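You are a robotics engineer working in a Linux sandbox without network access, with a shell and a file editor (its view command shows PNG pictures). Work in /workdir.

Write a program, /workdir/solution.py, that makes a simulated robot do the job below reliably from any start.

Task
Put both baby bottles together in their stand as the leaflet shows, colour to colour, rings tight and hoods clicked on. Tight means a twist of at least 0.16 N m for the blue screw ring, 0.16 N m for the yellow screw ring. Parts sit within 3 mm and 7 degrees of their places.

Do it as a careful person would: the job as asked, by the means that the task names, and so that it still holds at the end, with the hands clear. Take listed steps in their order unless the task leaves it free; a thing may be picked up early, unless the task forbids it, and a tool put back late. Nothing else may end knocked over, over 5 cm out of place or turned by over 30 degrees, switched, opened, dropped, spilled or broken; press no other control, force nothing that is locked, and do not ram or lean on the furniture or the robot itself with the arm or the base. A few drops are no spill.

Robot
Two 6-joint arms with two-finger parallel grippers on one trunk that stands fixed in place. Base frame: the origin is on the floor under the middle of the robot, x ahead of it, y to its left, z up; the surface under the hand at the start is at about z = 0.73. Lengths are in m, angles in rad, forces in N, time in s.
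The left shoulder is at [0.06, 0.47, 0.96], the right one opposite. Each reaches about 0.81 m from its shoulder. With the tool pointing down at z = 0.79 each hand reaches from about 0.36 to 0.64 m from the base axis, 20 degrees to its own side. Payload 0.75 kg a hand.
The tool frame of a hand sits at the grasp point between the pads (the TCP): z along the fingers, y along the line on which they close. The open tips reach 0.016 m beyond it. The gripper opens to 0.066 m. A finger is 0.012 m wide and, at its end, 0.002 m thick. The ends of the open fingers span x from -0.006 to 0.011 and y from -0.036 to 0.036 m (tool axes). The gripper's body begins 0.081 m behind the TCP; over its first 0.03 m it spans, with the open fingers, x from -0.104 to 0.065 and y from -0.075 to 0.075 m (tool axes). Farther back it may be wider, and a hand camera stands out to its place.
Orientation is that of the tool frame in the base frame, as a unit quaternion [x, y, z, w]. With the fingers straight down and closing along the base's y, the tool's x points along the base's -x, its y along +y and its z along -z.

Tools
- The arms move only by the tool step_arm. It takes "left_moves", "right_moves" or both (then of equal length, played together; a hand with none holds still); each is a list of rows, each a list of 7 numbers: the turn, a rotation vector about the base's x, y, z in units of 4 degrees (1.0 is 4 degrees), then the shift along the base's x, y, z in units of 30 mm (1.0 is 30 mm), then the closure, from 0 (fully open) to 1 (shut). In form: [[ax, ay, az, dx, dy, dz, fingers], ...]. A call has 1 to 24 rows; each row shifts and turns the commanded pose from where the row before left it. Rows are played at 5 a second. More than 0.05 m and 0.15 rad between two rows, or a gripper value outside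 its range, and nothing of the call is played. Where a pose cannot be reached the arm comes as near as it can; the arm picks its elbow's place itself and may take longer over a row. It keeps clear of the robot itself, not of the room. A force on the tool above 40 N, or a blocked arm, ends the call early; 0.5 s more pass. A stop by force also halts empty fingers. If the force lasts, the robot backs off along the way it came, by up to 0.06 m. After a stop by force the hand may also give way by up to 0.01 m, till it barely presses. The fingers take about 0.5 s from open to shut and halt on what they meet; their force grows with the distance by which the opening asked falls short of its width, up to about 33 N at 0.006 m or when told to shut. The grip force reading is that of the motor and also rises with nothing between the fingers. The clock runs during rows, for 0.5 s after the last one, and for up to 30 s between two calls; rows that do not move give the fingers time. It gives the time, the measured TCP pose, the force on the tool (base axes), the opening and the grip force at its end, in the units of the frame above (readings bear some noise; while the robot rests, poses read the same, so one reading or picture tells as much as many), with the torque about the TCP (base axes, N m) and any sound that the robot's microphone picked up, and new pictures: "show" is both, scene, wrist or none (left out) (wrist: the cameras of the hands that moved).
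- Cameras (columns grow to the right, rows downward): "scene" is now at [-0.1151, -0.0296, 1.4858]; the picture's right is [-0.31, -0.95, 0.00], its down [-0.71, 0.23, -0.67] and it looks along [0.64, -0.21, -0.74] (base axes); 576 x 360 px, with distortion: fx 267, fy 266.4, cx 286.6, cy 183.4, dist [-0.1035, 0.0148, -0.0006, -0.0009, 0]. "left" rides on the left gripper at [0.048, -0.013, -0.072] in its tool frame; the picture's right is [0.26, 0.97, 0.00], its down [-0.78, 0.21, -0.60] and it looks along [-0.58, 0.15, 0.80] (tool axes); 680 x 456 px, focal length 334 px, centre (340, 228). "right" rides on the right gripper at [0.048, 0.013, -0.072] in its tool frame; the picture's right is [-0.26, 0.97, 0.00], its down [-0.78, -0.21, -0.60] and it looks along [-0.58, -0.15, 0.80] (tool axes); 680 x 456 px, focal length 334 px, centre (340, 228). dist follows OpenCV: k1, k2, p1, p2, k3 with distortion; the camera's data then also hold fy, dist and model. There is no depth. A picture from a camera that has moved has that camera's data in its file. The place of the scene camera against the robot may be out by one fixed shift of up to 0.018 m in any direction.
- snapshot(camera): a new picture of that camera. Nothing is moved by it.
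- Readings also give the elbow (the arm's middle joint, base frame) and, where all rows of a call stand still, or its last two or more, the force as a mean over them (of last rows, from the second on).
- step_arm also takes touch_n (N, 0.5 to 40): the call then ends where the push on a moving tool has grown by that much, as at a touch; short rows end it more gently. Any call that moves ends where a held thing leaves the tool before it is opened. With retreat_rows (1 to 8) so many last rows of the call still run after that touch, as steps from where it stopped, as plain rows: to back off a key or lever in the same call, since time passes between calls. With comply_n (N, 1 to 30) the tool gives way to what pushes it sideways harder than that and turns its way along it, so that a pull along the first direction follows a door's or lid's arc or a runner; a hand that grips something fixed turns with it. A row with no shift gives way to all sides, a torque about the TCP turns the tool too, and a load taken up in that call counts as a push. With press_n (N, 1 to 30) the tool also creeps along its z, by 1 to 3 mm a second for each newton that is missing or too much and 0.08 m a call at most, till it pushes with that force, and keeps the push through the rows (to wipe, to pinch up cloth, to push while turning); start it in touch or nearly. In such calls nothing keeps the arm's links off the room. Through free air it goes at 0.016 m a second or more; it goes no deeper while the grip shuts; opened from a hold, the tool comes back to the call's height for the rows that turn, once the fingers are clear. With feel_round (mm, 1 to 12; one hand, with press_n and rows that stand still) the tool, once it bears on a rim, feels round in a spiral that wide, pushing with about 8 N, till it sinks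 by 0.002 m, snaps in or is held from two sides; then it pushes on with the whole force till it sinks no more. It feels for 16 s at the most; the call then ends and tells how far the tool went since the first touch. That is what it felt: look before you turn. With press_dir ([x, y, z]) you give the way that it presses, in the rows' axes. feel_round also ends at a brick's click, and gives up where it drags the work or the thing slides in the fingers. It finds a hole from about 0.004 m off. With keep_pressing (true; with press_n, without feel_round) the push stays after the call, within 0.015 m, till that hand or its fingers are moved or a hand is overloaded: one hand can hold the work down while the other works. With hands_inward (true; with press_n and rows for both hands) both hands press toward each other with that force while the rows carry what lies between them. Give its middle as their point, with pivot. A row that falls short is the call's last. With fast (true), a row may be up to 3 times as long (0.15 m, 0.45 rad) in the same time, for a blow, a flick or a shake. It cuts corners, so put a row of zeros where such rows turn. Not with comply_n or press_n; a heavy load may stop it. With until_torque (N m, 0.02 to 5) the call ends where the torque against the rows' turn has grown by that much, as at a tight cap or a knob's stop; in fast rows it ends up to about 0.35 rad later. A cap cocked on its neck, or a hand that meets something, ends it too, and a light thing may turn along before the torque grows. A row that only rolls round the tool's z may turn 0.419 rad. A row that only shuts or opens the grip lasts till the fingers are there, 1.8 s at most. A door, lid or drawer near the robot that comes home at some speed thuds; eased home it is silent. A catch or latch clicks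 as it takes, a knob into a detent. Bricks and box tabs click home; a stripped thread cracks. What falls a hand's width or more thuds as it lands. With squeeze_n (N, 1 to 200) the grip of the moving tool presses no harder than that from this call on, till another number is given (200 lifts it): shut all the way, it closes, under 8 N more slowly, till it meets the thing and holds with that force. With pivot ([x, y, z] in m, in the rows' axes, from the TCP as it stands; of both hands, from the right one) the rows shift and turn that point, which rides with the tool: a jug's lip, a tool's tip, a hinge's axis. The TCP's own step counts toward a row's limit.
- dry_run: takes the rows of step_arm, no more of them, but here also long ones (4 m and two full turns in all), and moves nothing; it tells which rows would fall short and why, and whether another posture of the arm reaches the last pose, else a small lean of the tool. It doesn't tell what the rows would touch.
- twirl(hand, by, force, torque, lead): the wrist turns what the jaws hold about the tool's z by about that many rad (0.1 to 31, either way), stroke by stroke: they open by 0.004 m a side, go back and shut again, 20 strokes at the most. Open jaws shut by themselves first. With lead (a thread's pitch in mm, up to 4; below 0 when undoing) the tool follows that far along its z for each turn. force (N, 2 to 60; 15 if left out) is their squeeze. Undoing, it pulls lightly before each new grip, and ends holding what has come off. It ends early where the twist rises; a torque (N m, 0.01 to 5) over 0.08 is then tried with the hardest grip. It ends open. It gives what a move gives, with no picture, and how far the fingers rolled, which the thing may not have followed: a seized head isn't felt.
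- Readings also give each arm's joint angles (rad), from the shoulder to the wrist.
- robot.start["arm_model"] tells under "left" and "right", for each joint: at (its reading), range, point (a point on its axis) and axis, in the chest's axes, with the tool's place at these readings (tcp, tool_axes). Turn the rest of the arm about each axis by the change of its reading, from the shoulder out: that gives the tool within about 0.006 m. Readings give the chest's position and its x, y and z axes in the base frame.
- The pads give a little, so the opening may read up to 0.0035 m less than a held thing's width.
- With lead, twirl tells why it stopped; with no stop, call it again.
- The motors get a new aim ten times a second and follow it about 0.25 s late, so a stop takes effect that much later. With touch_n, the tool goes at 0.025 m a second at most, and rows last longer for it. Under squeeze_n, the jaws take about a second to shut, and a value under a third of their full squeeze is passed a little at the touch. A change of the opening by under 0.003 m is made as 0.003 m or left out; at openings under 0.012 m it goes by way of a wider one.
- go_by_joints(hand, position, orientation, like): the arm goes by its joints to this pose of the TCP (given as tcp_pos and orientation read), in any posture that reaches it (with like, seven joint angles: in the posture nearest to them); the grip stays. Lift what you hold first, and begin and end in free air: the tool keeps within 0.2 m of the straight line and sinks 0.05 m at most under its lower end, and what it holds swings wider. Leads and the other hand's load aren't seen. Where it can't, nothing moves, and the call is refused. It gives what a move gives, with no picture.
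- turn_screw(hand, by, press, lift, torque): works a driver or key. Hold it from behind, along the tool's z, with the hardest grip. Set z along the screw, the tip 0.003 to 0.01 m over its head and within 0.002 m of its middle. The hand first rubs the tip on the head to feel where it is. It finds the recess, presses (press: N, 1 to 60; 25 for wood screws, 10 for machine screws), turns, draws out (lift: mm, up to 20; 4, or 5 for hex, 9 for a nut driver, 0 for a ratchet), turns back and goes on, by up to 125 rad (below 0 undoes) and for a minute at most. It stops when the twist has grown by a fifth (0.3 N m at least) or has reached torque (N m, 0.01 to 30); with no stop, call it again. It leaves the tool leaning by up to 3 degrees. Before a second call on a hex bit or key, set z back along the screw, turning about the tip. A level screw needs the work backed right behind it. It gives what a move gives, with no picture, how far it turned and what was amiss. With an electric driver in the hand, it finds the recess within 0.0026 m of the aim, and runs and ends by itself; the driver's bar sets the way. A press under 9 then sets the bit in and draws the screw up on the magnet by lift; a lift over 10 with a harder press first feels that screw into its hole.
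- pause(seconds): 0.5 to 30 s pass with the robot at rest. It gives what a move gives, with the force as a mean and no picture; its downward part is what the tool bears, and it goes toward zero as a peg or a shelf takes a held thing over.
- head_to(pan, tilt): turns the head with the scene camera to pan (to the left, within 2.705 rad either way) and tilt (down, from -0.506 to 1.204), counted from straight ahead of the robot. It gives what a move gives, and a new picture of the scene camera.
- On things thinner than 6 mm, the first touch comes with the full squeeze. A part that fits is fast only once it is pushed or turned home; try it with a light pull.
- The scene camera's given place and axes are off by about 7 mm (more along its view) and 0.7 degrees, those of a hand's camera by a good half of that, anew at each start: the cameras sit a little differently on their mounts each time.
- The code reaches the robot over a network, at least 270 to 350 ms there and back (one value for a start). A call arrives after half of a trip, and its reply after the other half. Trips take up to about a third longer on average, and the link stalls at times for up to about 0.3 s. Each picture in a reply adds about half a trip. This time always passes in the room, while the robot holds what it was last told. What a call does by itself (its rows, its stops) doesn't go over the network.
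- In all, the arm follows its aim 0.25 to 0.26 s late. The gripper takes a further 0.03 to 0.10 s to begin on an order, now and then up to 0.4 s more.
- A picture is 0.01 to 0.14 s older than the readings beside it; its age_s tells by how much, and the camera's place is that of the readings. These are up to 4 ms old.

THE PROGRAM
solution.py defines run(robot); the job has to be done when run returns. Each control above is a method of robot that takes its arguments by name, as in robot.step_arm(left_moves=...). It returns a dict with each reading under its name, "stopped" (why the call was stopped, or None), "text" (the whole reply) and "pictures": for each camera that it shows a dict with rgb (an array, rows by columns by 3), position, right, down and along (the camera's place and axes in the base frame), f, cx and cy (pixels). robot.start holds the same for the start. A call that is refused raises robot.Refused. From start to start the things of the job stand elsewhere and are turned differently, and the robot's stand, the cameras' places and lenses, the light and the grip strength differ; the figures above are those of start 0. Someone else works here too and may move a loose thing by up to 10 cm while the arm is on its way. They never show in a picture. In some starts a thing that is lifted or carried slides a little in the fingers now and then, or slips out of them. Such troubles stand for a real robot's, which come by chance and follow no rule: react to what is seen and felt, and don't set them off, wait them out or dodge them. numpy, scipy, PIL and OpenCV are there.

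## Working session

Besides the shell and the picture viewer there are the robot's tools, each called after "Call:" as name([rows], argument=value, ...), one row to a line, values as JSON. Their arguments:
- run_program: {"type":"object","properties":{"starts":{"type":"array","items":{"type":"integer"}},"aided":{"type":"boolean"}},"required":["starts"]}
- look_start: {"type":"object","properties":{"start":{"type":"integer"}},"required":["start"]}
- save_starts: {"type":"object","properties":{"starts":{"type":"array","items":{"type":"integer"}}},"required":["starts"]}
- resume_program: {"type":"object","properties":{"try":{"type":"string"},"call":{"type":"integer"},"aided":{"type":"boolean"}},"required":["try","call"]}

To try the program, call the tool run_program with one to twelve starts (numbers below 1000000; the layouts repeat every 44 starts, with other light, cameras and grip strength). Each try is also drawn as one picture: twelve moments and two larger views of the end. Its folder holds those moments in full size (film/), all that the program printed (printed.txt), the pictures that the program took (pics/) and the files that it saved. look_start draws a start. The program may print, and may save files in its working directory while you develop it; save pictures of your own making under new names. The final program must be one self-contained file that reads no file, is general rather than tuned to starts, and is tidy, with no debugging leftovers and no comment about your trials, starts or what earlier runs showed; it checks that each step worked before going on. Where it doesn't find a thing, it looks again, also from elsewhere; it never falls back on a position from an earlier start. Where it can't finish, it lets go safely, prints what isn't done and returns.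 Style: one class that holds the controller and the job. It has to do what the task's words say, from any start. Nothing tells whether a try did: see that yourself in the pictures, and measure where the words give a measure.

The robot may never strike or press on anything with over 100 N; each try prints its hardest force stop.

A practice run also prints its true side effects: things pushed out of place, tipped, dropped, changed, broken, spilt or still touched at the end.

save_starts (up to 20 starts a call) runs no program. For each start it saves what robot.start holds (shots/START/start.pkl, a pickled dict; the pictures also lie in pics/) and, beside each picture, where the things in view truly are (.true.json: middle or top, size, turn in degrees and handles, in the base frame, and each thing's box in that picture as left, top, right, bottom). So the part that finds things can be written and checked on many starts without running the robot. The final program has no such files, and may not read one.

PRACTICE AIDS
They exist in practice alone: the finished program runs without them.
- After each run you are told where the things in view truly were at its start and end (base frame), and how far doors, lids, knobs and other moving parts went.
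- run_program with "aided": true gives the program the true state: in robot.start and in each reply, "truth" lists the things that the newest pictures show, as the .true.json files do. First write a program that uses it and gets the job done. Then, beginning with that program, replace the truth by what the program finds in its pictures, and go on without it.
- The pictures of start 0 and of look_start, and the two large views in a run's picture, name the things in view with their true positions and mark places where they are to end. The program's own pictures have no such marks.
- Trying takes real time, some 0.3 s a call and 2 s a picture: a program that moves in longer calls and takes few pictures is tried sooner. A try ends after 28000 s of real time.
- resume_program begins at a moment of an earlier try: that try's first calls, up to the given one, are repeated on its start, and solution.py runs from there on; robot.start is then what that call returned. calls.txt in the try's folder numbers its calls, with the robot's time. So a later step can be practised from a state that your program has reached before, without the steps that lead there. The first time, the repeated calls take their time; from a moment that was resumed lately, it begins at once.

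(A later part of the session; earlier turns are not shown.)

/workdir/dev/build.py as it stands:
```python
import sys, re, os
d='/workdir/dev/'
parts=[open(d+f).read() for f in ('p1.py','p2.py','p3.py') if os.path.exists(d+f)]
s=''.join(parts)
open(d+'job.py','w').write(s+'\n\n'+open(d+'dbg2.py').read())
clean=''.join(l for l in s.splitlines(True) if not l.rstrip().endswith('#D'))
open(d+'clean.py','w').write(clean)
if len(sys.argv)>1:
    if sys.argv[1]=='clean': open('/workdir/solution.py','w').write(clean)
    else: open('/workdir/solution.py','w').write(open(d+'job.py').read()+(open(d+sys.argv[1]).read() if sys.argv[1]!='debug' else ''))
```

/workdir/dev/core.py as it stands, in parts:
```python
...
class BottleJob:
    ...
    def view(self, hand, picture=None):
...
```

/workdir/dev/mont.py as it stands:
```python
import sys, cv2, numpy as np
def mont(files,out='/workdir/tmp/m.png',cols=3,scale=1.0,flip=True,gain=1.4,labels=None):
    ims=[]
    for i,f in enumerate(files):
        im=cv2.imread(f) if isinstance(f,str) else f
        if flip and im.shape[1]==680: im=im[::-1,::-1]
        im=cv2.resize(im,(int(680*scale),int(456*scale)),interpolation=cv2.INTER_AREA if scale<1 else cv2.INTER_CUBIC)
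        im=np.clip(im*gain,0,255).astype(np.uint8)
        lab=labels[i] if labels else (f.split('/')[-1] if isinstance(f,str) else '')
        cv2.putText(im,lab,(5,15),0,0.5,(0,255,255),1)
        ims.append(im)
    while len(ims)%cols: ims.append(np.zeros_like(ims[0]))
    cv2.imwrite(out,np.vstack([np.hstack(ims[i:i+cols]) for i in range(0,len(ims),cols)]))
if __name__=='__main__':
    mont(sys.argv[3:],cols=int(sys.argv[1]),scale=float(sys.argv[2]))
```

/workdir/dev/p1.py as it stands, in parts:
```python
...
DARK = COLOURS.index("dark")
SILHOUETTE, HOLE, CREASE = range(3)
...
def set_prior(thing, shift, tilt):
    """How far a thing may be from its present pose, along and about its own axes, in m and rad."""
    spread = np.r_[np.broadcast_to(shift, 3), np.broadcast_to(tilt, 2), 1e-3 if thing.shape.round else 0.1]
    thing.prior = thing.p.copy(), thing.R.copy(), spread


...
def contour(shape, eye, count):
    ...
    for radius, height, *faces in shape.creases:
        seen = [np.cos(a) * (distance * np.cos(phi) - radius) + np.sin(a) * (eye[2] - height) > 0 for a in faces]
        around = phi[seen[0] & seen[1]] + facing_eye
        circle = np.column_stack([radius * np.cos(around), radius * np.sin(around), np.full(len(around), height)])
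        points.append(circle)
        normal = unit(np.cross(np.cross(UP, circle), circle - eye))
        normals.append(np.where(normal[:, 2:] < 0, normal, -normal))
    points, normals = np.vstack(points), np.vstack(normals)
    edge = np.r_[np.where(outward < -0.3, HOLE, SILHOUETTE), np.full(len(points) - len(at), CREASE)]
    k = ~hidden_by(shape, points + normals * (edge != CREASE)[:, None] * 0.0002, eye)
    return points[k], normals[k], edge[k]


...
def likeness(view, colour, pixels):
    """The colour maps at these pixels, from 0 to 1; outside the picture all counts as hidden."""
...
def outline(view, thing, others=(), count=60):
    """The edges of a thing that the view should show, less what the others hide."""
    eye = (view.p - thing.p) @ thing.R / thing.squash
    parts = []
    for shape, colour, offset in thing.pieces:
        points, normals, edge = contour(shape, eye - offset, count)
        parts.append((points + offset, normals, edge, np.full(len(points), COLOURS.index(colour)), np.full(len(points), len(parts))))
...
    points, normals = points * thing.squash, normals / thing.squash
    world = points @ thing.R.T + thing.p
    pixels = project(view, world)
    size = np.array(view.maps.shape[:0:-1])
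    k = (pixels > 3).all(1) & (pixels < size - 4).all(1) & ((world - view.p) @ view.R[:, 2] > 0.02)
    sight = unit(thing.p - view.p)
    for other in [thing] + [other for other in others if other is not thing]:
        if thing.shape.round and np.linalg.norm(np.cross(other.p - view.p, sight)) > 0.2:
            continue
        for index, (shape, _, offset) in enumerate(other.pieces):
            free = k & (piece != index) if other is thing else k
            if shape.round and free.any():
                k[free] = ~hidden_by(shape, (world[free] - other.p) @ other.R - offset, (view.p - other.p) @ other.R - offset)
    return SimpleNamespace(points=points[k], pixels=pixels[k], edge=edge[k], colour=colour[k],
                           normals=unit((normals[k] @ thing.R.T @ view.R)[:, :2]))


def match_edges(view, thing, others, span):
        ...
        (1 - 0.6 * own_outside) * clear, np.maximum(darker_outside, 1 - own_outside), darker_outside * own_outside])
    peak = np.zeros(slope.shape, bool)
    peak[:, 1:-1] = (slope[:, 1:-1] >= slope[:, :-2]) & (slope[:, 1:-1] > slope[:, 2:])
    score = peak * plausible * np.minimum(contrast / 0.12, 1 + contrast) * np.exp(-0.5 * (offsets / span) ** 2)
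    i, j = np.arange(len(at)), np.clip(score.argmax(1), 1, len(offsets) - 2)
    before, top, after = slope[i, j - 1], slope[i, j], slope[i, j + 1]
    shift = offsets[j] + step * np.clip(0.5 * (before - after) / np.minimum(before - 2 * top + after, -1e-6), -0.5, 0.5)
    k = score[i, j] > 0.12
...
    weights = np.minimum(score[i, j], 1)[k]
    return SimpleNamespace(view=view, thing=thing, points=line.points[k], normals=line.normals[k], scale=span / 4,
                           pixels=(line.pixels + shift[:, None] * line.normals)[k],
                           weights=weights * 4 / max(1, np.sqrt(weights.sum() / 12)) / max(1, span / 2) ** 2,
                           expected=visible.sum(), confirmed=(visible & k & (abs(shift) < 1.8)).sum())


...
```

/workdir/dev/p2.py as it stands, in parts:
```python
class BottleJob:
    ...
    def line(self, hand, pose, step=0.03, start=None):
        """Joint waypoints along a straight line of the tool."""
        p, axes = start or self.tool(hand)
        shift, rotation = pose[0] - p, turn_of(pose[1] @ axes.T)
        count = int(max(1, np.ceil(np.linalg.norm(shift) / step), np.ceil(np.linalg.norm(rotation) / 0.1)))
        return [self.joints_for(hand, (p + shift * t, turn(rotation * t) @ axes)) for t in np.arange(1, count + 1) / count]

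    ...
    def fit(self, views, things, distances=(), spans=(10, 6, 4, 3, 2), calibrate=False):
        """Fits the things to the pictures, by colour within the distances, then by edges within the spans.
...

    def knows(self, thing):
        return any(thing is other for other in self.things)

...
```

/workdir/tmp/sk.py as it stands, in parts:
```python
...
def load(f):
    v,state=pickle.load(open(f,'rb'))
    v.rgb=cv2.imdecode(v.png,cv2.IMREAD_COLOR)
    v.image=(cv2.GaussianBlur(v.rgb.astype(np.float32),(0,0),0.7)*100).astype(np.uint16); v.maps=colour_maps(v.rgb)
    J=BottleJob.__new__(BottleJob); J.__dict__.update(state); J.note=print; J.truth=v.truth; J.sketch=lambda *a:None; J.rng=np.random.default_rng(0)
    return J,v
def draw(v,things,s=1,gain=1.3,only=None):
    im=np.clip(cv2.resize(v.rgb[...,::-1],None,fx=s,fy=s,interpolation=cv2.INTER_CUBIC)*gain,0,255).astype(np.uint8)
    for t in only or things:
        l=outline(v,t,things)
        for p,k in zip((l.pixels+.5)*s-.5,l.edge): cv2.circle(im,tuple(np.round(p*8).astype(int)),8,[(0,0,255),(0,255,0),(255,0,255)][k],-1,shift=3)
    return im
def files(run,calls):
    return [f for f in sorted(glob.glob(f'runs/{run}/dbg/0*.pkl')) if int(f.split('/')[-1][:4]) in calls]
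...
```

View /workdir/tmp/m.png

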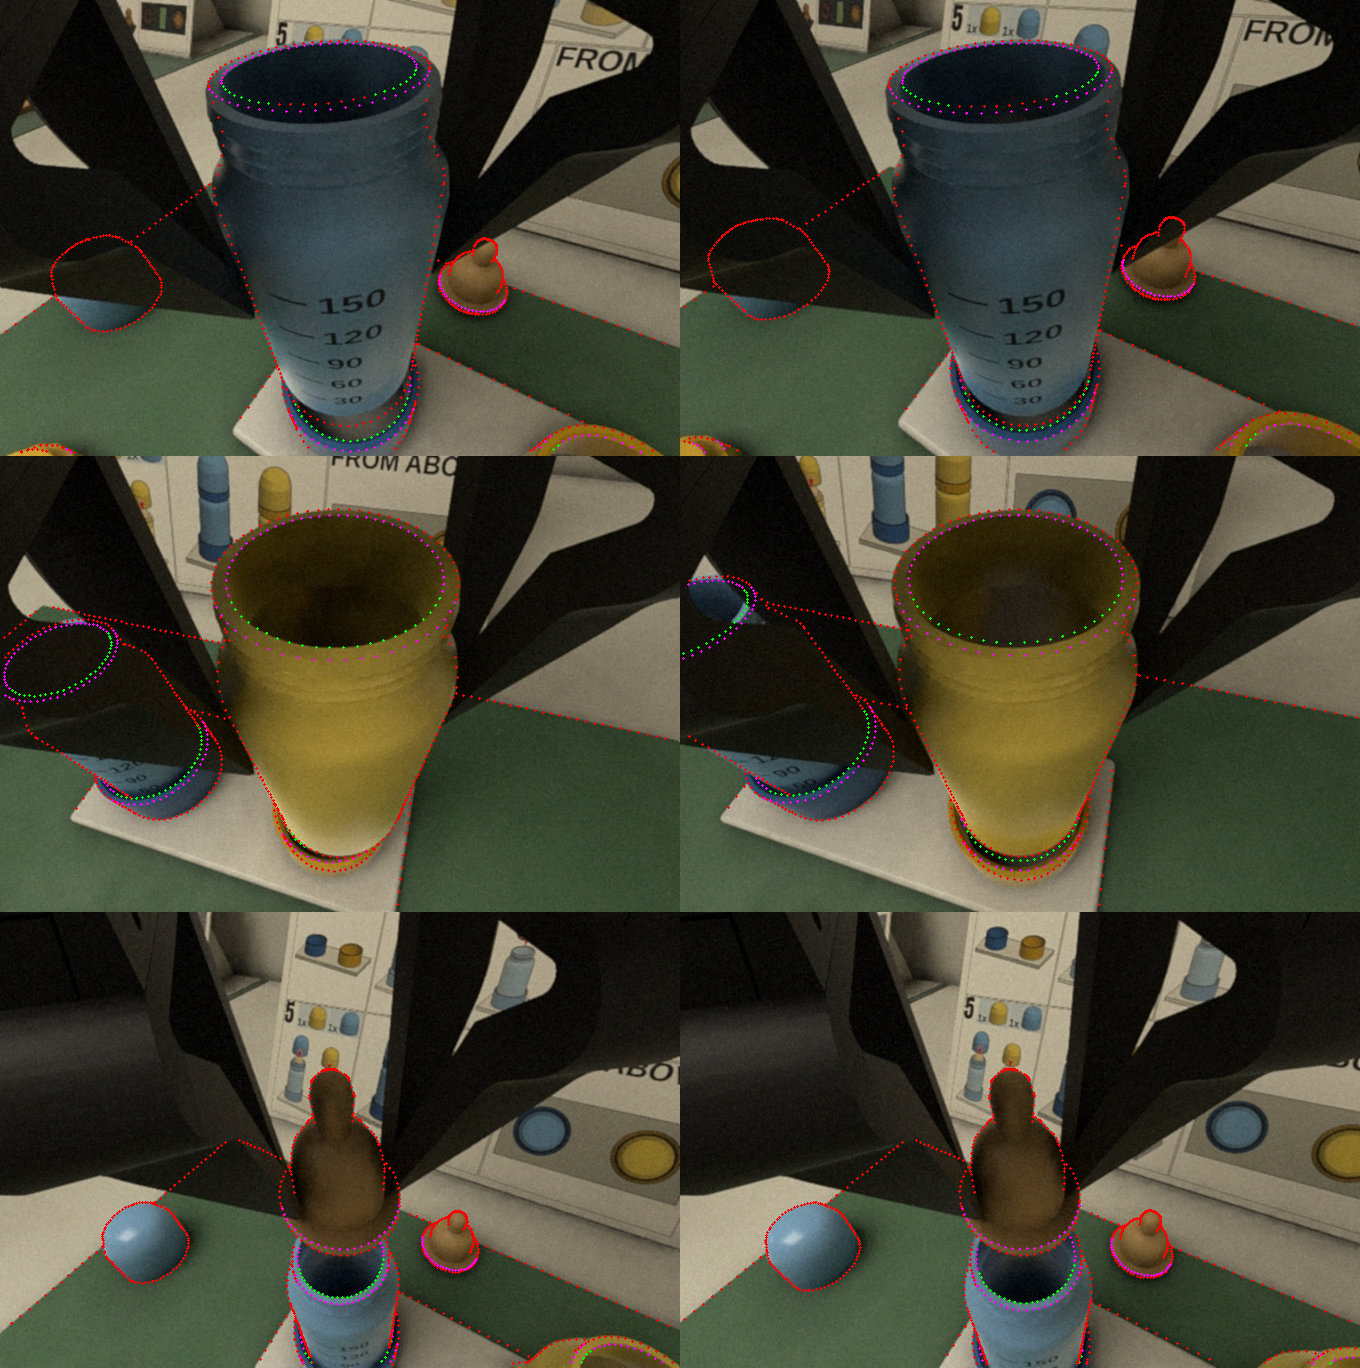

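```bash
cd /workdir; python3 - <<'EOF'
def sub(p,a,b,n=1):
    assert p.count(a)>=1,a
    return p.replace(a,b) if n==0 else p.replace(a,b,n)
p=open('dev/p1.py').read()
p=sub(p,'outward < -0.3','outward < -0.01')
p=sub(p,'''    visible = (line.edge == SILHOUETTE) & (likeness(view, DARK, line.pixels + 3 * line.normals) < 0.5)
''','''    inward = np.where(line.edge == HOLE, -1, 1)[:, None]
    visible = (line.edge != CREASE) & (likeness(view, DARK, line.pixels + 3 * inward * line.normals) < 0.5)
    near = abs(shift) < np.maximum(1.8, 0.00045 * view.f / line.depth)
''')
p=sub(p,'(visible & k & (abs(shift) < 1.8)).sum()','(visible & k & near).sum()')
p=sub(p,'''    k = (pixels > 3).all(1) & (pixels < size - 4).all(1) & ((world - view.p) @ view.R[:, 2] > 0.02)
''','''    depth = (world - view.p) @ view.R[:, 2]
    k = (pixels > 3).all(1) & (pixels < size - 4).all(1) & (depth > 0.02)
''')
p=sub(p,'edge=edge[k], colour=colour[k],','depth=depth[k], edge=edge[k], colour=colour[k],')
open('dev/p1.py','w').write(p)
p=open('dev/p2.py').read()
p=sub(p,'''    def knows(self''','''    def refine(self, thing, views, shift, tilt):
        """Fits a thing that should be near its pose, searching ever wider till it fits well; gives the best share."""
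        set_prior(thing, shift, tilt)
        fits = []
        for distances, spans in (((), (8, 5, 3, 2)), ((), (24, 16, 10, 6, 4, 3, 2)), ((0.012,), (12, 8, 5, 3, 2))):
            thing.p, thing.R = thing.prior[:2]
            fits.append((*self.fit(views, [thing], distances, spans), thing.p, thing.R))
            if fits[-1][0] > 0.85:
                break
        share, thing.p, thing.R = max(fits, key=lambda fit: fit[0])
        return share

    def knows(self''')
open('dev/p2.py','w').write(p)
EOF
python3 dev/build.py
cat > tmp/f1.py <<'EOF'
from sk import *
rng=np.random.default_rng(1)
def trial(J,v,t,prior,amp,n=6,p0=None):
    p0=t.p.copy() if p0 is None else p0; R0=t.R.copy(); out=[]
    for i in range(n):
        t.p=p0+R0@(rng.uniform(-1,1,3)*amp); t.R=R0.copy()
        s=J.refine(t,[v],*prior); out.append(np.r_[(t.p-p0)*1000,t.R[:2,2]*100,s])
    out=np.array(out); return f"mean {np.round(out.mean(0),2)} sd {np.round(out.std(0),2)[:5]}"
if __name__=='__main__':
  ims=[]
  for f in files('032_start0',(77,82,113,118)):
   for sq in (.98,1):
    J,v=load(f); t=J.arms['right'].load; t.squash[1]=sq
    print(f[-14:],sq,trial(J,v,t,([.003,.0005,.003],[.01,.08]),[.002,.0003,.002]))
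   ims.append(draw(v,J.things))
  J0,_=load(files('032_start0',(130,))[0]); b0=J0.stacks['blue'].p
  for f in files('032_start0',(141,143,146)):
    J,v=load(f); t=J.stacks['blue']
    print(f[-14:],trial(J,v,t,([.005,.005,.0005],.002),[.003,.003,0],p0=b0))
    t=J.arms['right'].load;  print('   teat',trial(J,v,t,([.003,.0005,.003],[.01,.08]),[.002,.0003,.002]))
  mont(ims,cols=2,gain=1)
EOF
python3 tmp/f1.py
```

```text
/0077_held.pkl 0.98 mean [ 0.92  1.19 -0.1  -1.16 -1.13  0.66] sd [0.41 0.71 0.34 0.14 0.19]
/0077_held.pkl 1 mean [ 1.86  1.55 -0.24 -1.52 -1.38  0.75] sd [0.   0.01 0.   0.   0.01]
/0082_held.pkl 0.98 mean [-0.07 -0.1   0.12 -1.25 -1.46  0.71] sd [1.03 0.92 0.03 0.69 0.64]
/0082_held.pkl 1 mean [ 1.73  1.4  -0.24 -1.96 -2.24  0.77] sd [0.02 0.02 0.   0.01 0.01]
/0113_held.pkl 0.98 mean [-1.34 -0.5   1.12  0.75  0.87  0.63] sd [0.13 0.05 0.02 0.09 0.04]
/0113_held.pkl 1 mean [-0.62 -0.13  0.76  0.51  0.54  0.66] sd [0.04 0.02 0.01 0.03 0.03]
/0118_held.pkl 0.98 mean [-0.28  0.14  1.04  0.36 -1.16  0.74] sd [0.11 0.03 0.02 0.07 0.03]
/0118_held.pkl 1 mean [ 0.33  0.37  0.7   0.2  -1.31  0.78] sd [0.01 0.01 0.   0.01 0.01]
/0141_held.pkl mean [ 0.58 -0.73  0.59  0.18 -0.04  0.84] sd [0. 0. 0. 0. 0.]
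   teat mean [-0.02  0.03 -0.08  3.11  1.66  0.9 ] sd [0.01 0.   0.01 0.05 0.04]
/0143_held.pkl mean [ 0.34 -0.76  0.64  0.25 -0.1   0.82] sd [0. 0. 0. 0. 0.]
   teat mean [-0.    0.02 -0.05  0.86  0.19  0.92] sd [0.01 0.01 0.   0.04 0.03]
/0146_held.pkl mean [ 0.25 -0.69  0.62  0.27 -0.04  0.84] sd [0. 0. 0. 0. 0.]
   teat mean [-0.01 -0.01  0.01  0.1  -0.18  0.9 ] sd [0.   0.01 0.01 0.04 0.04]
```

```bash
cd /workdir && wc -l dev/*.py && cat dev/p1.py
```

```text
    50 dev/ba.py
    87 dev/base.py
    10 dev/build.py
  1369 dev/clean.py
   534 dev/core.py
    16 dev/dbg.py
    49 dev/dbg2.py
    65 dev/exp.py
  1448 dev/job.py
    47 dev/kin.py
    15 dev/mont.py
   477 dev/p1.py
   441 dev/p2.py
   479 dev/p3.py
     5 dev/r_survey.py
    13 dev/refit.py
   188 dev/vis.py
  5293 total
"""Puts two baby bottles together in their stand: bottles, teats, screw rings, hoods.

The hand cameras calibrate the arms against the parts. Every part is then fitted to the pictures
as a solid of revolution: before it is gripped, while it is held, and after it is let go.
"""
from types import SimpleNamespace

import cv2
import numpy as np
from scipy.spatial.transform import Rotation

UP = np.array([0.0, 0.0, 1.0])
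TABLE_Z, BOARD_Z = 0.73, 0.74
WORK_AREA = np.array([[0.16, -0.66], [0.70, 0.45]])

SHOULDER = {"left": np.array([0.06, 0.47, 0.96]), "right": np.array([0.06, -0.47, 0.96])}
PARK = {"left": np.array([0.30, 0.44, 1.05]), "right": np.array([0.30, -0.47, 1.05])}
HEAD_POSES = ((-0.1, 0.85), (0.1, 0.95), (-0.3, 0.95))
UPPER_ARM, FOREARM, HAND, UPPER_ARM_BEND = 0.30594, 0.30, 0.1997, 0.1974
REACH, FINGERTIP, OPENING = 0.593, 0.016, 0.066
JOINT_RANGE = np.array([[-2.2, -0.3, 0.1, -1.9, 0.3, -2.85], [2.2, 1.2, 2.6, 1.9, 2.1, 2.85]])
SAG = np.array([0, 0.013, 0.004, 0, 0, 0])
STIFFNESS = np.array([120.0, 230.0, 200.0, 25.0, 40.0, 15.0])
# Joint offsets, the camera's shift and turn on its mount, the shift of the arm's base.
CALIBRATION_SPREAD = np.array([.012, .008, .008, .04, .04, .05] + [.004] * 3 + [.007] * 3 + [.007, .004, .002])

COLOURS = ("blue", "yellow", "tan", "green", "white", "dark")
DARK = COLOURS.index("dark")
SILHOUETTE, HOLE, CREASE = range(3)
SOCKET_AT = {"blue": np.array([0, 0.055, 0.008]), "yellow": np.array([0, -0.055, 0.008])}

# In the leaflet's order. Heights count from the part's foot: low is where the fingertips end, and the fingers cross
# the axis a depth behind their tips. Seat is the height over the bottle's foot at which the part is let go; it is
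# lined up for the last time at gap over that, and is clear of everything under it at clear.
PARTS = {
    "bottle": SimpleNamespace(low=0.058, depth=0.012, width=0.054, squeeze=20, seat=0.0, gap=0.036, clear=0.045,
                              within=0.0012, rests=(1.57, np.pi)),
    "teat": SimpleNamespace(low=0.0125, depth=0.006, width=0.0316, squeeze=6, seat=0.1058, gap=0.011, clear=0.035,
                            within=0.0008, rests=(0.96, 1.97)),
    "ring": SimpleNamespace(low=0.003, depth=0.006, width=0.054, squeeze=20, seat=0.107, gap=0.014, clear=0.056,
                            within=0.0006, rests=(1.57, np.pi)),
    "hood": SimpleNamespace(low=0.008, depth=0.010, width=0.0528, squeeze=10, seat=0.1148, gap=0.012, clear=0.050,
                            within=0.0006, rests=(1.57, np.pi)),
}
ORDER = [(kind, colour) for kind in PARTS for colour in SOCKET_AT]
COLLAR = SimpleNamespace(low=0.0152, depth=0.006, width=0.0465)
RING_HOME, PITCH, SCREW_PRESS, TWIST = 0.1005, 0.003, 28.0, 0.16
LEANS, SPINS, RELAY_EFFORT = np.arange(-13, 14) * 0.2, np.arange(24) * np.pi / 12, 0.5


# Geometry

def unit(v):
    return v / np.maximum(np.linalg.norm(v, axis=-1, keepdims=True), 1e-12)


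def sigmoid(x):
    return 1 / (1 + np.exp(-np.clip(x, -30, 30)))


def turn(vector):
    return cv2.Rodrigues(np.asarray(vector, float))[0]


def turn_of(matrix):
    return Rotation.from_matrix(matrix).as_rotvec()


def about_y(a):
    c, s = np.cos(a), np.sin(a)
    return np.array([[c, 0, s], [0, 1, 0], [-s, 0, c]])


def about_z(a):
    c, s = np.cos(a), np.sin(a)
    return np.array([[c, -s, 0], [s, c, 0], [0, 0, 1]])


def turn_between(a, b):
    axis = np.cross(a, b)
    if np.linalg.norm(axis) < 1e-9:
        return np.eye(3) if a @ b > 0 else about_y(np.pi)
    return turn(unit(axis) * np.arctan2(np.linalg.norm(axis), a @ b))


def tilt_of(axes):
    return np.arccos(np.clip(axes[2, 2], -1, 1))


def compose(a, b):
    """The pose b, given in the frame a, in the frame that a is given in. A pose is a point and axes."""
    return a[0] + a[1] @ b[0], a[1] @ b[1]


def invert(pose):
    return -pose[0] @ pose[1], pose[1].T


def raised(pose, height):
    return pose[0] + height * UP, pose[1]


def spun(pose, angle):
    return pose[0], pose[1] @ about_z(angle)


def bearing(hand, p):
    return np.arctan2(p[1] - SHOULDER[hand][1], p[0] - SHOULDER[hand][0])


# The arm

def tool_axes(heading, lean):
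    """Fingers down, closing across the heading, their tips leaning along it."""
    return about_z(heading) @ about_y(np.pi - lean)


def grasp_of(hold, lean):
    """The tool's pose in the frame of a part that it grips."""
    depth = max(hold.depth, 0.009 * np.sin(lean) ** 4)
    crossing = hold.low + 0.006 * abs(np.sin(lean)) + depth * max(np.cos(lean), 0)
    axes = tool_axes(0, lean)
    return crossing * UP - (FINGERTIP - depth) * axes[:, 2], axes


def forward(hand, q):
    waist = about_z(q[0])
    forearm = waist @ about_y(q[1] + q[2])
    axes = forearm @ about_z(q[3]) @ about_y(q[4]) @ about_z(q[5])
    elbow = SHOULDER[hand] + UPPER_ARM * waist @ about_y(q[1] + UPPER_ARM_BEND)[:, 2]
    return elbow + FOREARM * forearm[:, 2] + HAND * axes[:, 2], axes


def inverse(hand, p, axes):
    wrist = p - HAND * axes[:, 2] - SHOULDER[hand]
    d = np.clip(np.linalg.norm(wrist), 0.05, UPPER_ARM + FOREARM - 0.003)
    waist = np.arctan2(wrist[1], wrist[0])
    slope = np.arctan2(np.hypot(wrist[0], wrist[1]), wrist[2])
    upper = slope - np.arccos((UPPER_ARM ** 2 + d * d - FOREARM ** 2) / (2 * UPPER_ARM * d))
    fore = slope + np.arccos((FOREARM ** 2 + d * d - UPPER_ARM ** 2) / (2 * FOREARM * d))
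    rest = (about_z(waist) @ about_y(fore)).T @ axes
    roll, pitch = np.arctan2(rest[1, 2], rest[0, 2]), np.arccos(np.clip(rest[2, 2], -1, 1))
    rest = (about_z(roll) @ about_y(pitch)).T @ rest
    shoulder = upper - UPPER_ARM_BEND
    return np.array([waist, shoulder, fore - shoulder, roll, pitch, np.arctan2(rest[1, 0], rest[0, 0])])


def jacobian(hand, q):
    p, axes = forward(hand, q)
    moved = [forward(hand, q + d) for d in np.eye(6) * 1e-5]
    return np.column_stack([np.r_[a - p, turn_of(b @ axes.T)] for a, b in moved]) / 1e-5


def camera_mount(hand):
    side = 1 if hand == "right" else -1
    right, along = unit(np.array([-0.256 * side, 0.9666, 0])), unit(np.array([-0.5767, -0.153 * side, 0.8027]))
    down = unit(np.cross(along, right))
    return np.array([0.0485, 0.013 * side, -0.0724]), np.column_stack([np.cross(down, along), down, along])


def gripper_points():
    """Points that span the open gripper, in its tool frame."""
    fingers = [(x, side * (OPENING / 2 + thick), FINGERTIP - s) for s in np.arange(0, 0.09, 0.011) for side in (-1, 1)
               for x in (-0.006 - 0.15 * s, 0.006 + 0.25 * s) for thick in (0, 0.003 + 0.38 * s)]
    boxes = [((-0.035, -0.075, -0.12), (0.035, 0.075, -0.081)), ((-0.104, -0.045, -0.13), (0.04, 0.045, -0.081)),
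             ((0.035, -0.035, -0.12), (0.07, 0.035, -0.068)), ((-0.05, -0.04, -0.22), (0.04, 0.04, -0.13))]
    grids = [np.meshgrid(*(np.linspace(a, b, 2 + int((b - a) / 0.03)) for a, b in zip(*box))) for box in boxes]
    return np.vstack([fingers] + [np.reshape(grid, (3, -1)).T for grid in grids])


GRIPPER = gripper_points()


# The things

def lathe(points, creases=()):
    """A solid of revolution from its section in mm, listed outward along the foot and then upward."""
    rz = np.array(points, float) / 1000
    sides = np.diff(rz, axis=0)
    normal = np.unwrap(np.arctan2(-sides[:, 0], sides[:, 1]))
    samples = [[*(rz[i] + t * side), normal[i]] for i, side in enumerate(sides)
               for t in np.linspace(0, 1, int(np.ceil(np.linalg.norm(side) / 0.003)) + 1)]
    radius, height = rz.max(0)
    section = np.zeros((int(height * 4000) + 4, int(radius * 4000) + 4), np.uint8)
    cv2.fillPoly(section, [np.round(rz * 64000).astype(np.int32)], 1, shift=4)
    section = cv2.erode(section, np.ones((3, 3), np.uint8), borderType=cv2.BORDER_REPLICATE) > 0
    hull = [(r * np.cos(a), r * np.sin(a), z) for r, z in rz if r > 0 for a in np.arange(12) * np.pi / 6]
    return SimpleNamespace(round=True, radius=radius, height=height, samples=np.array(samples), section=section,
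                           hull=np.array(hull), creases=[(*rz[i], normal[i - 1], normal[i]) for i in creases])


def slab(length, width, height):
    return SimpleNamespace(round=False, half=np.array([length, width]) / 2000, height=height / 1000)


SHAPES = {
    "bottle": lathe([(0, 0), (24, 0), (27, 3), (27, 89.5), (21.2, 101), (21.2, 112), (18.8, 112), (18.8, 4), (0, 4)], (5, 6)),
    "teat": lathe([(0, 0), (17, 0), (17, 6.4), (21.4, 6.4), (21.4, 9.5), (15.8, 9.5), (15.8, 20), (14.1, 26.2), (10.4, 31),
                   (5.5, 33.5), (6.4, 43.5), (5.4, 47.1), (2.9, 49.1), (0, 49.5)], (4,)),
    "ring": lathe([(22.5, 15.3), (22.5, 0), (27.1, 0), (27.1, 14), (23.6, 14), (23.6, 21), (16.5, 21), (16.5, 15.3),
                   (22.5, 15.3)], (3, 5, 6)),
    "hood": lathe([(0, 0), (26.6, 0), (26.1, 30), (21, 42.3), (13.5, 47.5), (0, 48)]),
    "socket": lathe([(28, 0), (31.5, 0), (31.5, 30), (28, 30), (28, 0)], (2, 3)),
    "stand": slab(90, 200, 8),
    "board": slab(300, 560, 10),
}


def make_thing(kind, colour, p=(0, 0, 0), axes=np.eye(3)):
    pieces = [(SHAPES[kind], colour, np.zeros(3))]
    if kind == "stand":
        pieces += [(SHAPES["socket"], shade, at) for shade, at in SOCKET_AT.items()]
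    return SimpleNamespace(kind=kind, colour=colour, name=f"{colour} {kind}", p=np.array(p, float), R=np.array(axes),
                           shape=SHAPES[kind], pieces=pieces, squash=np.ones(3), prior=None, shifted=False)


def middle_of(thing):
    return thing.p + thing.R[:, 2] * thing.shape.height / 2


def lowest(thing):
    return thing.p[2] + (thing.shape.hull @ thing.R[2]).min()


def highest(thing):
    return max(thing.p[2] + ((shape.hull + offset) @ thing.R[2]).max() for shape, _, offset in thing.pieces if shape.round)


def set_prior(thing, shift, tilt):
    """How far a thing may be from its present pose, along and about its own axes, in m and rad."""
    spread = np.r_[np.broadcast_to(shift, 3), np.broadcast_to(tilt, 2), 1e-3 if thing.shape.round else 0.1]
    thing.prior = thing.p.copy(), thing.R.copy(), spread


def distance_to(thing, points):
    """The least distance of the points from the boxes and cylinders that enclose a thing."""
    least = np.inf
    for shape, _, offset in thing.pieces:
        local = (points - thing.p) @ thing.R - offset
        aside = np.hypot(local[:, 0], local[:, 1]) - shape.radius if shape.round else (abs(local[:, :2]) - shape.half).max(1)
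        beyond = abs(local[:, 2] - shape.height / 2) - shape.height / 2
        least = min(least, np.where((aside > 0) & (beyond > 0), np.hypot(aside, beyond), np.maximum(aside, beyond)).min())
    return least


def hidden_by(shape, points, eye):
    """Which points the solid hides from the eye, both in the solid's frame."""
    hidden = np.zeros(len(points), bool)
    length = np.linalg.norm(eye - points, axis=1)
    d = (eye - points) / length[:, None]
    a = (d[:, :2] ** 2).sum(1) + 1e-12
    b = (points[:, :2] * d[:, :2]).sum(1)
    root = b * b - a * ((points[:, :2] ** 2).sum(1) - shape.radius ** 2)
    half = np.sqrt(np.maximum(root, 0))
    rise = np.where(abs(d[:, 2]) < 1e-9, 1e-9, d[:, 2])
    low, high = np.sort([-points[:, 2] / rise, (shape.height - points[:, 2]) / rise], axis=0)
    enter = np.maximum(np.maximum((-b - half) / a, low), 0.0008)
    leave = np.minimum(np.minimum((half - b) / a, high), length)
    k = np.flatnonzero((root > 0) & (leave > enter))
    if len(k):
        steps = enter[k, None] + (leave - enter)[k, None] * np.linspace(0, 1, 40)
        at = points[k, None] + steps[..., None] * d[k, None]
        r = np.minimum((np.hypot(at[..., 0], at[..., 1]) * 4000 + 0.5).astype(int), shape.section.shape[1] - 1)
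        z = (at[..., 2] * 4000 + 0.5).astype(int)
        hidden[k] = (shape.section[np.clip(z, 0, shape.section.shape[0] - 1), r] & (z > 0)).any(1)
    return hidden


def slab_contour(shape, eye):
    points, normals = [], []
    for axis in (0, 1):
        for side in (-1, 1):
            if side * eye[axis] < shape.half[axis]:
                along = np.arange(0.008 - shape.half[1 - axis], shape.half[1 - axis] - 0.007, 0.006)
                edge = np.full((len(along), 3), shape.height)
                edge[:, axis], edge[:, 1 - axis] = side * shape.half[axis], along
                normal = unit(np.cross(np.eye(3)[1 - axis], edge - eye))
                points.append(edge)
                normals.append(normal * np.sign(normal[:, axis] * side)[:, None])
    points = np.vstack(points)
    return points, np.vstack(normals), np.full(len(points), SILHOUETTE)


def contour(shape, eye, count):
    """Edge points as the eye sees them, the normals of their planes of sight, and the kind of each edge."""
    if not shape.round:
        return slab_contour(shape, eye)
    distance, facing_eye = max(np.hypot(eye[0], eye[1]), 1e-6), np.arctan2(eye[1], eye[0])
    r, z, angle = shape.samples.T
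    nr, nz = np.cos(angle), np.sin(angle)
    phi = (np.arange(count) + 0.5) * 2 * np.pi / count - np.pi
    facing = nr[:, None] * (distance * np.cos(phi) - r[:, None]) + (nz * (eye[2] - z))[:, None]
    step = np.hypot(np.diff(r), np.diff(z))
    i, j = np.nonzero((facing[:-1] * facing[1:] < 0) & ((step < 1e-9) & (np.diff(angle) > 0))[:, None])
    t = facing[i, j] / (facing[i, j] - facing[i + 1, j])
    cosine = (nr * r - nz * (eye[2] - z)) / np.maximum(nr * distance, 1e-9)
    k = np.flatnonzero((abs(cosine) < 1) & (np.r_[0, step] > 1e-9))
    at = np.r_[i, k, k]
    around = np.r_[phi[j], np.arccos(cosine[k]), -np.arccos(cosine[k])] + facing_eye
    outward = np.r_[nr[i] * (1 - t) + nr[i + 1] * t, nr[k], nr[k]]
    upward = np.r_[nz[i] * (1 - t) + nz[i + 1] * t, nz[k], nz[k]]
    points = [np.column_stack([r[at] * np.cos(around), r[at] * np.sin(around), z[at]])]
    normals = [unit(np.column_stack([outward * np.cos(around), outward * np.sin(around), upward]))]
    for radius, height, *faces in shape.creases:
        seen = [np.cos(a) * (distance * np.cos(phi) - radius) + np.sin(a) * (eye[2] - height) > 0 for a in faces]
        around = phi[seen[0] & seen[1]] + facing_eye
        circle = np.column_stack([radius * np.cos(around), radius * np.sin(around), np.full(len(around), height)])
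        points.append(circle)
        normal = unit(np.cross(np.cross(UP, circle), circle - eye))
        normals.append(np.where(normal[:, 2:] < 0, normal, -normal))
    points, normals = np.vstack(points), np.vstack(normals)
    edge = np.r_[np.where(outward < -0.01, HOLE, SILHOUETTE), np.full(len(points) - len(at), CREASE)]
    k = ~hidden_by(shape, points + normals * (edge != CREASE)[:, None] * 0.0002, eye)
    return points[k], normals[k], edge[k]


# Pictures

def colour_maps(rgb):
    """How much each pixel looks like each of COLOURS, from 0 to 255, once the light's cast is taken out."""
    smooth = cv2.GaussianBlur(rgb.astype(np.float32), (0, 0), 1.0)
    logs, light = np.log(smooth + 5), smooth.mean(2)
    red, blue = logs[..., 0] - logs[..., 1], logs[..., 2] - logs[..., 1]
    grey = (abs(red - 0.03) < 0.13) & (abs(blue + 0.1) < 0.14)
    grey &= light > 0.6 * np.percentile(light[::4, ::4], 97)
    cast = (np.median(red[grey]), np.median(blue[grey])) if grey.sum() > 2000 else (0.03, -0.1)
    red, blue = red - np.float32(cast[0]), blue - np.float32(cast[1])
    light = light / np.float32(np.percentile(light[grey], 70) if grey.sum() > 2000 else 125)
    vivid = sigmoid((np.hypot(red, blue) - 0.2) / 0.03) * sigmoid((light - 0.13) / 0.015)
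    maps = [sigmoid((blue - red - 0.3) / 0.04) * sigmoid((blue - 0.04) / 0.03),
            sigmoid((-blue - 0.44) / 0.04) * sigmoid((red + 0.06) / 0.03),
            sigmoid((red - 0.11) / 0.015) * sigmoid((blue + 0.48) / 0.03) * sigmoid((-blue - 0.17) / 0.03),
            sigmoid((-red - 0.17) / 0.03) * sigmoid((-0.03 - blue) / 0.03),
            sigmoid((light - 0.5) / 0.05) * (1 - vivid),
            sigmoid((0.32 - light) / 0.025) * (1 - vivid)]
    return (np.array(maps) * 255).astype(np.uint8)


def project(view, points):
    local = (points - view.p) @ view.R
    return local[..., :2] / np.maximum(local[..., 2:], 1e-3) * view.f + view.centre


def on_level(view, pixels, z):
    """Where the rays through these pixels reach the height z."""
    rays = np.column_stack([(pixels - view.centre) / view.f, np.ones(len(pixels))]) @ view.R.T
    return view.p + rays * (z - view.p[2]) / np.minimum(rays[:, 2:], -1e-3)


def pixels_per_metre(view, p):
    return view.f / max((p - view.p) @ view.R[:, 2], 0.06)


def likeness(view, colour, pixels):
    """The colour maps at these pixels, from 0 to 1; outside the picture all counts as hidden."""
    x, y = np.rint(pixels[..., 0]).astype(int), np.rint(pixels[..., 1]).astype(int)
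    height, width = view.maps.shape[1:]
    inside = (x >= 0) & (y >= 0) & (x < width) & (y < height)
    value = view.maps[colour, np.clip(y, 0, height - 1), np.clip(x, 0, width - 1)] / np.float32(255)
    return np.where(inside, value, np.equal(colour, DARK))


def covered(view, things, margin=5):
    """The pixels that the round pieces of these things take up."""
    mask = np.zeros(view.maps.shape[1:], np.uint8)
    for thing in things:
        for shape, _, offset in thing.pieces:
            if shape.round and (thing.p + thing.R @ offset - view.p) @ view.R[:, 2] > 0.02:
                pixels = project(view, (shape.hull + offset) @ thing.R.T + thing.p)
                cv2.fillConvexPoly(mask, cv2.convexHull(np.clip(pixels, -5000, 5000).astype(np.int32)), 1)
    return cv2.dilate(mask, np.ones((2 * margin + 1,) * 2, np.uint8)) > 0


def outline(view, thing, others=(), count=60):
    """The edges of a thing that the view should show, less what the others hide."""
    eye = (view.p - thing.p) @ thing.R / thing.squash
    parts = []
    for shape, colour, offset in thing.pieces:
        points, normals, edge = contour(shape, eye - offset, count)
        parts.append((points + offset, normals, edge, np.full(len(points), COLOURS.index(colour)), np.full(len(points), len(parts))))
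    points, normals, edge, colour, piece = (np.concatenate(x) for x in zip(*parts))
    points, normals = points * thing.squash, normals / thing.squash
    world = points @ thing.R.T + thing.p
    pixels = project(view, world)
    size = np.array(view.maps.shape[:0:-1])
    depth = (world - view.p) @ view.R[:, 2]
    k = (pixels > 3).all(1) & (pixels < size - 4).all(1) & (depth > 0.02)
    sight = unit(thing.p - view.p)
    for other in [thing] + [other for other in others if other is not thing]:
        if thing.shape.round and np.linalg.norm(np.cross(other.p - view.p, sight)) > 0.2:
            continue
        for index, (shape, _, offset) in enumerate(other.pieces):
            free = k & (piece != index) if other is thing else k
            if shape.round and free.any():
                k[free] = ~hidden_by(shape, (world[free] - other.p) @ other.R - offset, (view.p - other.p) @ other.R - offset)
    return SimpleNamespace(points=points[k], pixels=pixels[k], depth=depth[k], edge=edge[k], colour=colour[k],
                           normals=unit((normals[k] @ thing.R.T @ view.R)[:, :2]))


def match_edges(view, thing, others, span):
    """Looks across each expected edge, span pixels either way, for the edge in the picture."""
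    line = outline(view, thing, others)
    if not len(line.points):
        return None
    step = 0.5 if span <= 4 else 1.0
    offsets = np.arange(-span - step, span + step + 0.01, step)
    across, along = line.normals[:, None], line.normals[:, None, ::-1] * [-1, 1]
    at = line.pixels[:, None] + offsets[:, None] * across
    inner, outer = (sum(cv2.remap(view.image, (at + d * across + k * along).astype(np.float32), None, cv2.INTER_LINEAR,
                                  borderMode=cv2.BORDER_REPLICATE) / np.float32(300) for k in (-1.5, 0, 1.5)) for d in (-0.8, 0.8))
    slope = np.linalg.norm(inner - outer, axis=2)
    contrast = slope / (np.linalg.norm(inner + outer, axis=2) / 2 + 30)
    own_inside, own_outside = (likeness(view, line.colour[:, None], at + d * across) for d in (-2.5, 2.5))
    clear = 1 - likeness(view, DARK, at + 3 * across)
    darker_outside = (inner - outer).sum(2) > 0
    plausible = own_inside * np.choose(line.edge[:, None], [
        (1 - 0.6 * own_outside) * clear, np.maximum(darker_outside, 1 - own_outside), darker_outside * own_outside])
    peak = np.zeros(slope.shape, bool)
    peak[:, 1:-1] = (slope[:, 1:-1] >= slope[:, :-2]) & (slope[:, 1:-1] > slope[:, 2:])
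    score = peak * plausible * np.minimum(contrast / 0.12, 1 + contrast) * np.exp(-0.5 * (offsets / span) ** 2)
    i, j = np.arange(len(at)), np.clip(score.argmax(1), 1, len(offsets) - 2)
    before, top, after = slope[i, j - 1], slope[i, j], slope[i, j + 1]
    shift = offsets[j] + step * np.clip(0.5 * (before - after) / np.minimum(before - 2 * top + after, -1e-6), -0.5, 0.5)
    k = score[i, j] > 0.12
    inward = np.where(line.edge == HOLE, -1, 1)[:, None]
    visible = (line.edge != CREASE) & (likeness(view, DARK, line.pixels + 3 * inward * line.normals) < 0.5)
    near = abs(shift) < np.maximum(1.8, 0.00045 * view.f / line.depth)
    weights = np.minimum(score[i, j], 1)[k]
    return SimpleNamespace(view=view, thing=thing, points=line.points[k], normals=line.normals[k], scale=span / 4,
                           pixels=(line.pixels + shift[:, None] * line.normals)[k],
                           weights=weights * 4 / max(1, np.sqrt(weights.sum() / 12)) / max(1, span / 2) ** 2,
                           expected=visible.sum(), confirmed=(visible & k & near).sum())


def match_blob(view, thing, others, distance):
    """The shift in the picture, by up to that distance, at which the thing's silhouette best encloses its colour."""
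    line = outline(view, thing, others, 32)
    k = np.flatnonzero((line.edge != CREASE) & (line.colour < 3))
    if len(k) < 12:
        return None
    k = k[::1 + len(k) // 70]
    span = min(distance * pixels_per_metre(view, thing.p), 80)
    step = max(2, span / 12)
    steps = np.arange(-(span // step), span // step + 1) * step
    shifts = np.stack(np.meshgrid(steps, steps), -1).reshape(-1, 1, 2)
    inner, outer = (line.pixels[k] + d * max(3, step) * line.normals[k] + shifts for d in (-1, 1))
    score = ((likeness(view, line.colour[k], inner) - likeness(view, line.colour[k], outer))
             * (1 - likeness(view, DARK, outer))).mean(1)
    best = np.argmax(score - 0.05 * (shifts[:, 0] ** 2).sum(1) / span ** 2)
    if score[best] < 0.25:
        return None
    middle = line.points[k].mean(0)
    pixel = project(view, middle @ thing.R.T + thing.p) + shifts[best, 0]
    return SimpleNamespace(view=view, thing=thing, points=np.array([middle] * 2), normals=np.eye(2), scale=2 * step,
                           pixels=np.array([pixel] * 2), weights=np.full(2, score[best] / 4), score=score[best],
                           shift=shifts[best, 0], count=(line.edge != CREASE).sum())


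def twist_equations(match):
    """Normal equations of a match for a shift and a turn of its thing about the base's origin."""
    view, thing = match.view, match.thing
    world = match.points @ thing.R.T + thing.p
    local = (world - view.p) @ view.R
    miss = ((project(view, world) - match.pixels) * match.normals).sum(1)
    depth = np.maximum(local[:, 2:], 0.01)
    slant = -(match.normals * local[:, :2] / depth).sum(1)
    gradient = np.column_stack([match.normals, slant]) * view.f / depth @ view.R.T
    rows = np.column_stack([gradient, np.cross(world, gradient)])
    weights = match.weights / (1 + (miss / match.scale) ** 2)
    return (rows.T * weights) @ rows, rows.T @ (weights * miss)


def twist_about(p, axes):
    """Maps a shift of p along the given axes and a turn about them to a twist about the origin."""
    return np.block([[axes, np.cross(p, axes.T).T], [np.zeros((3, 3)), axes]])
```

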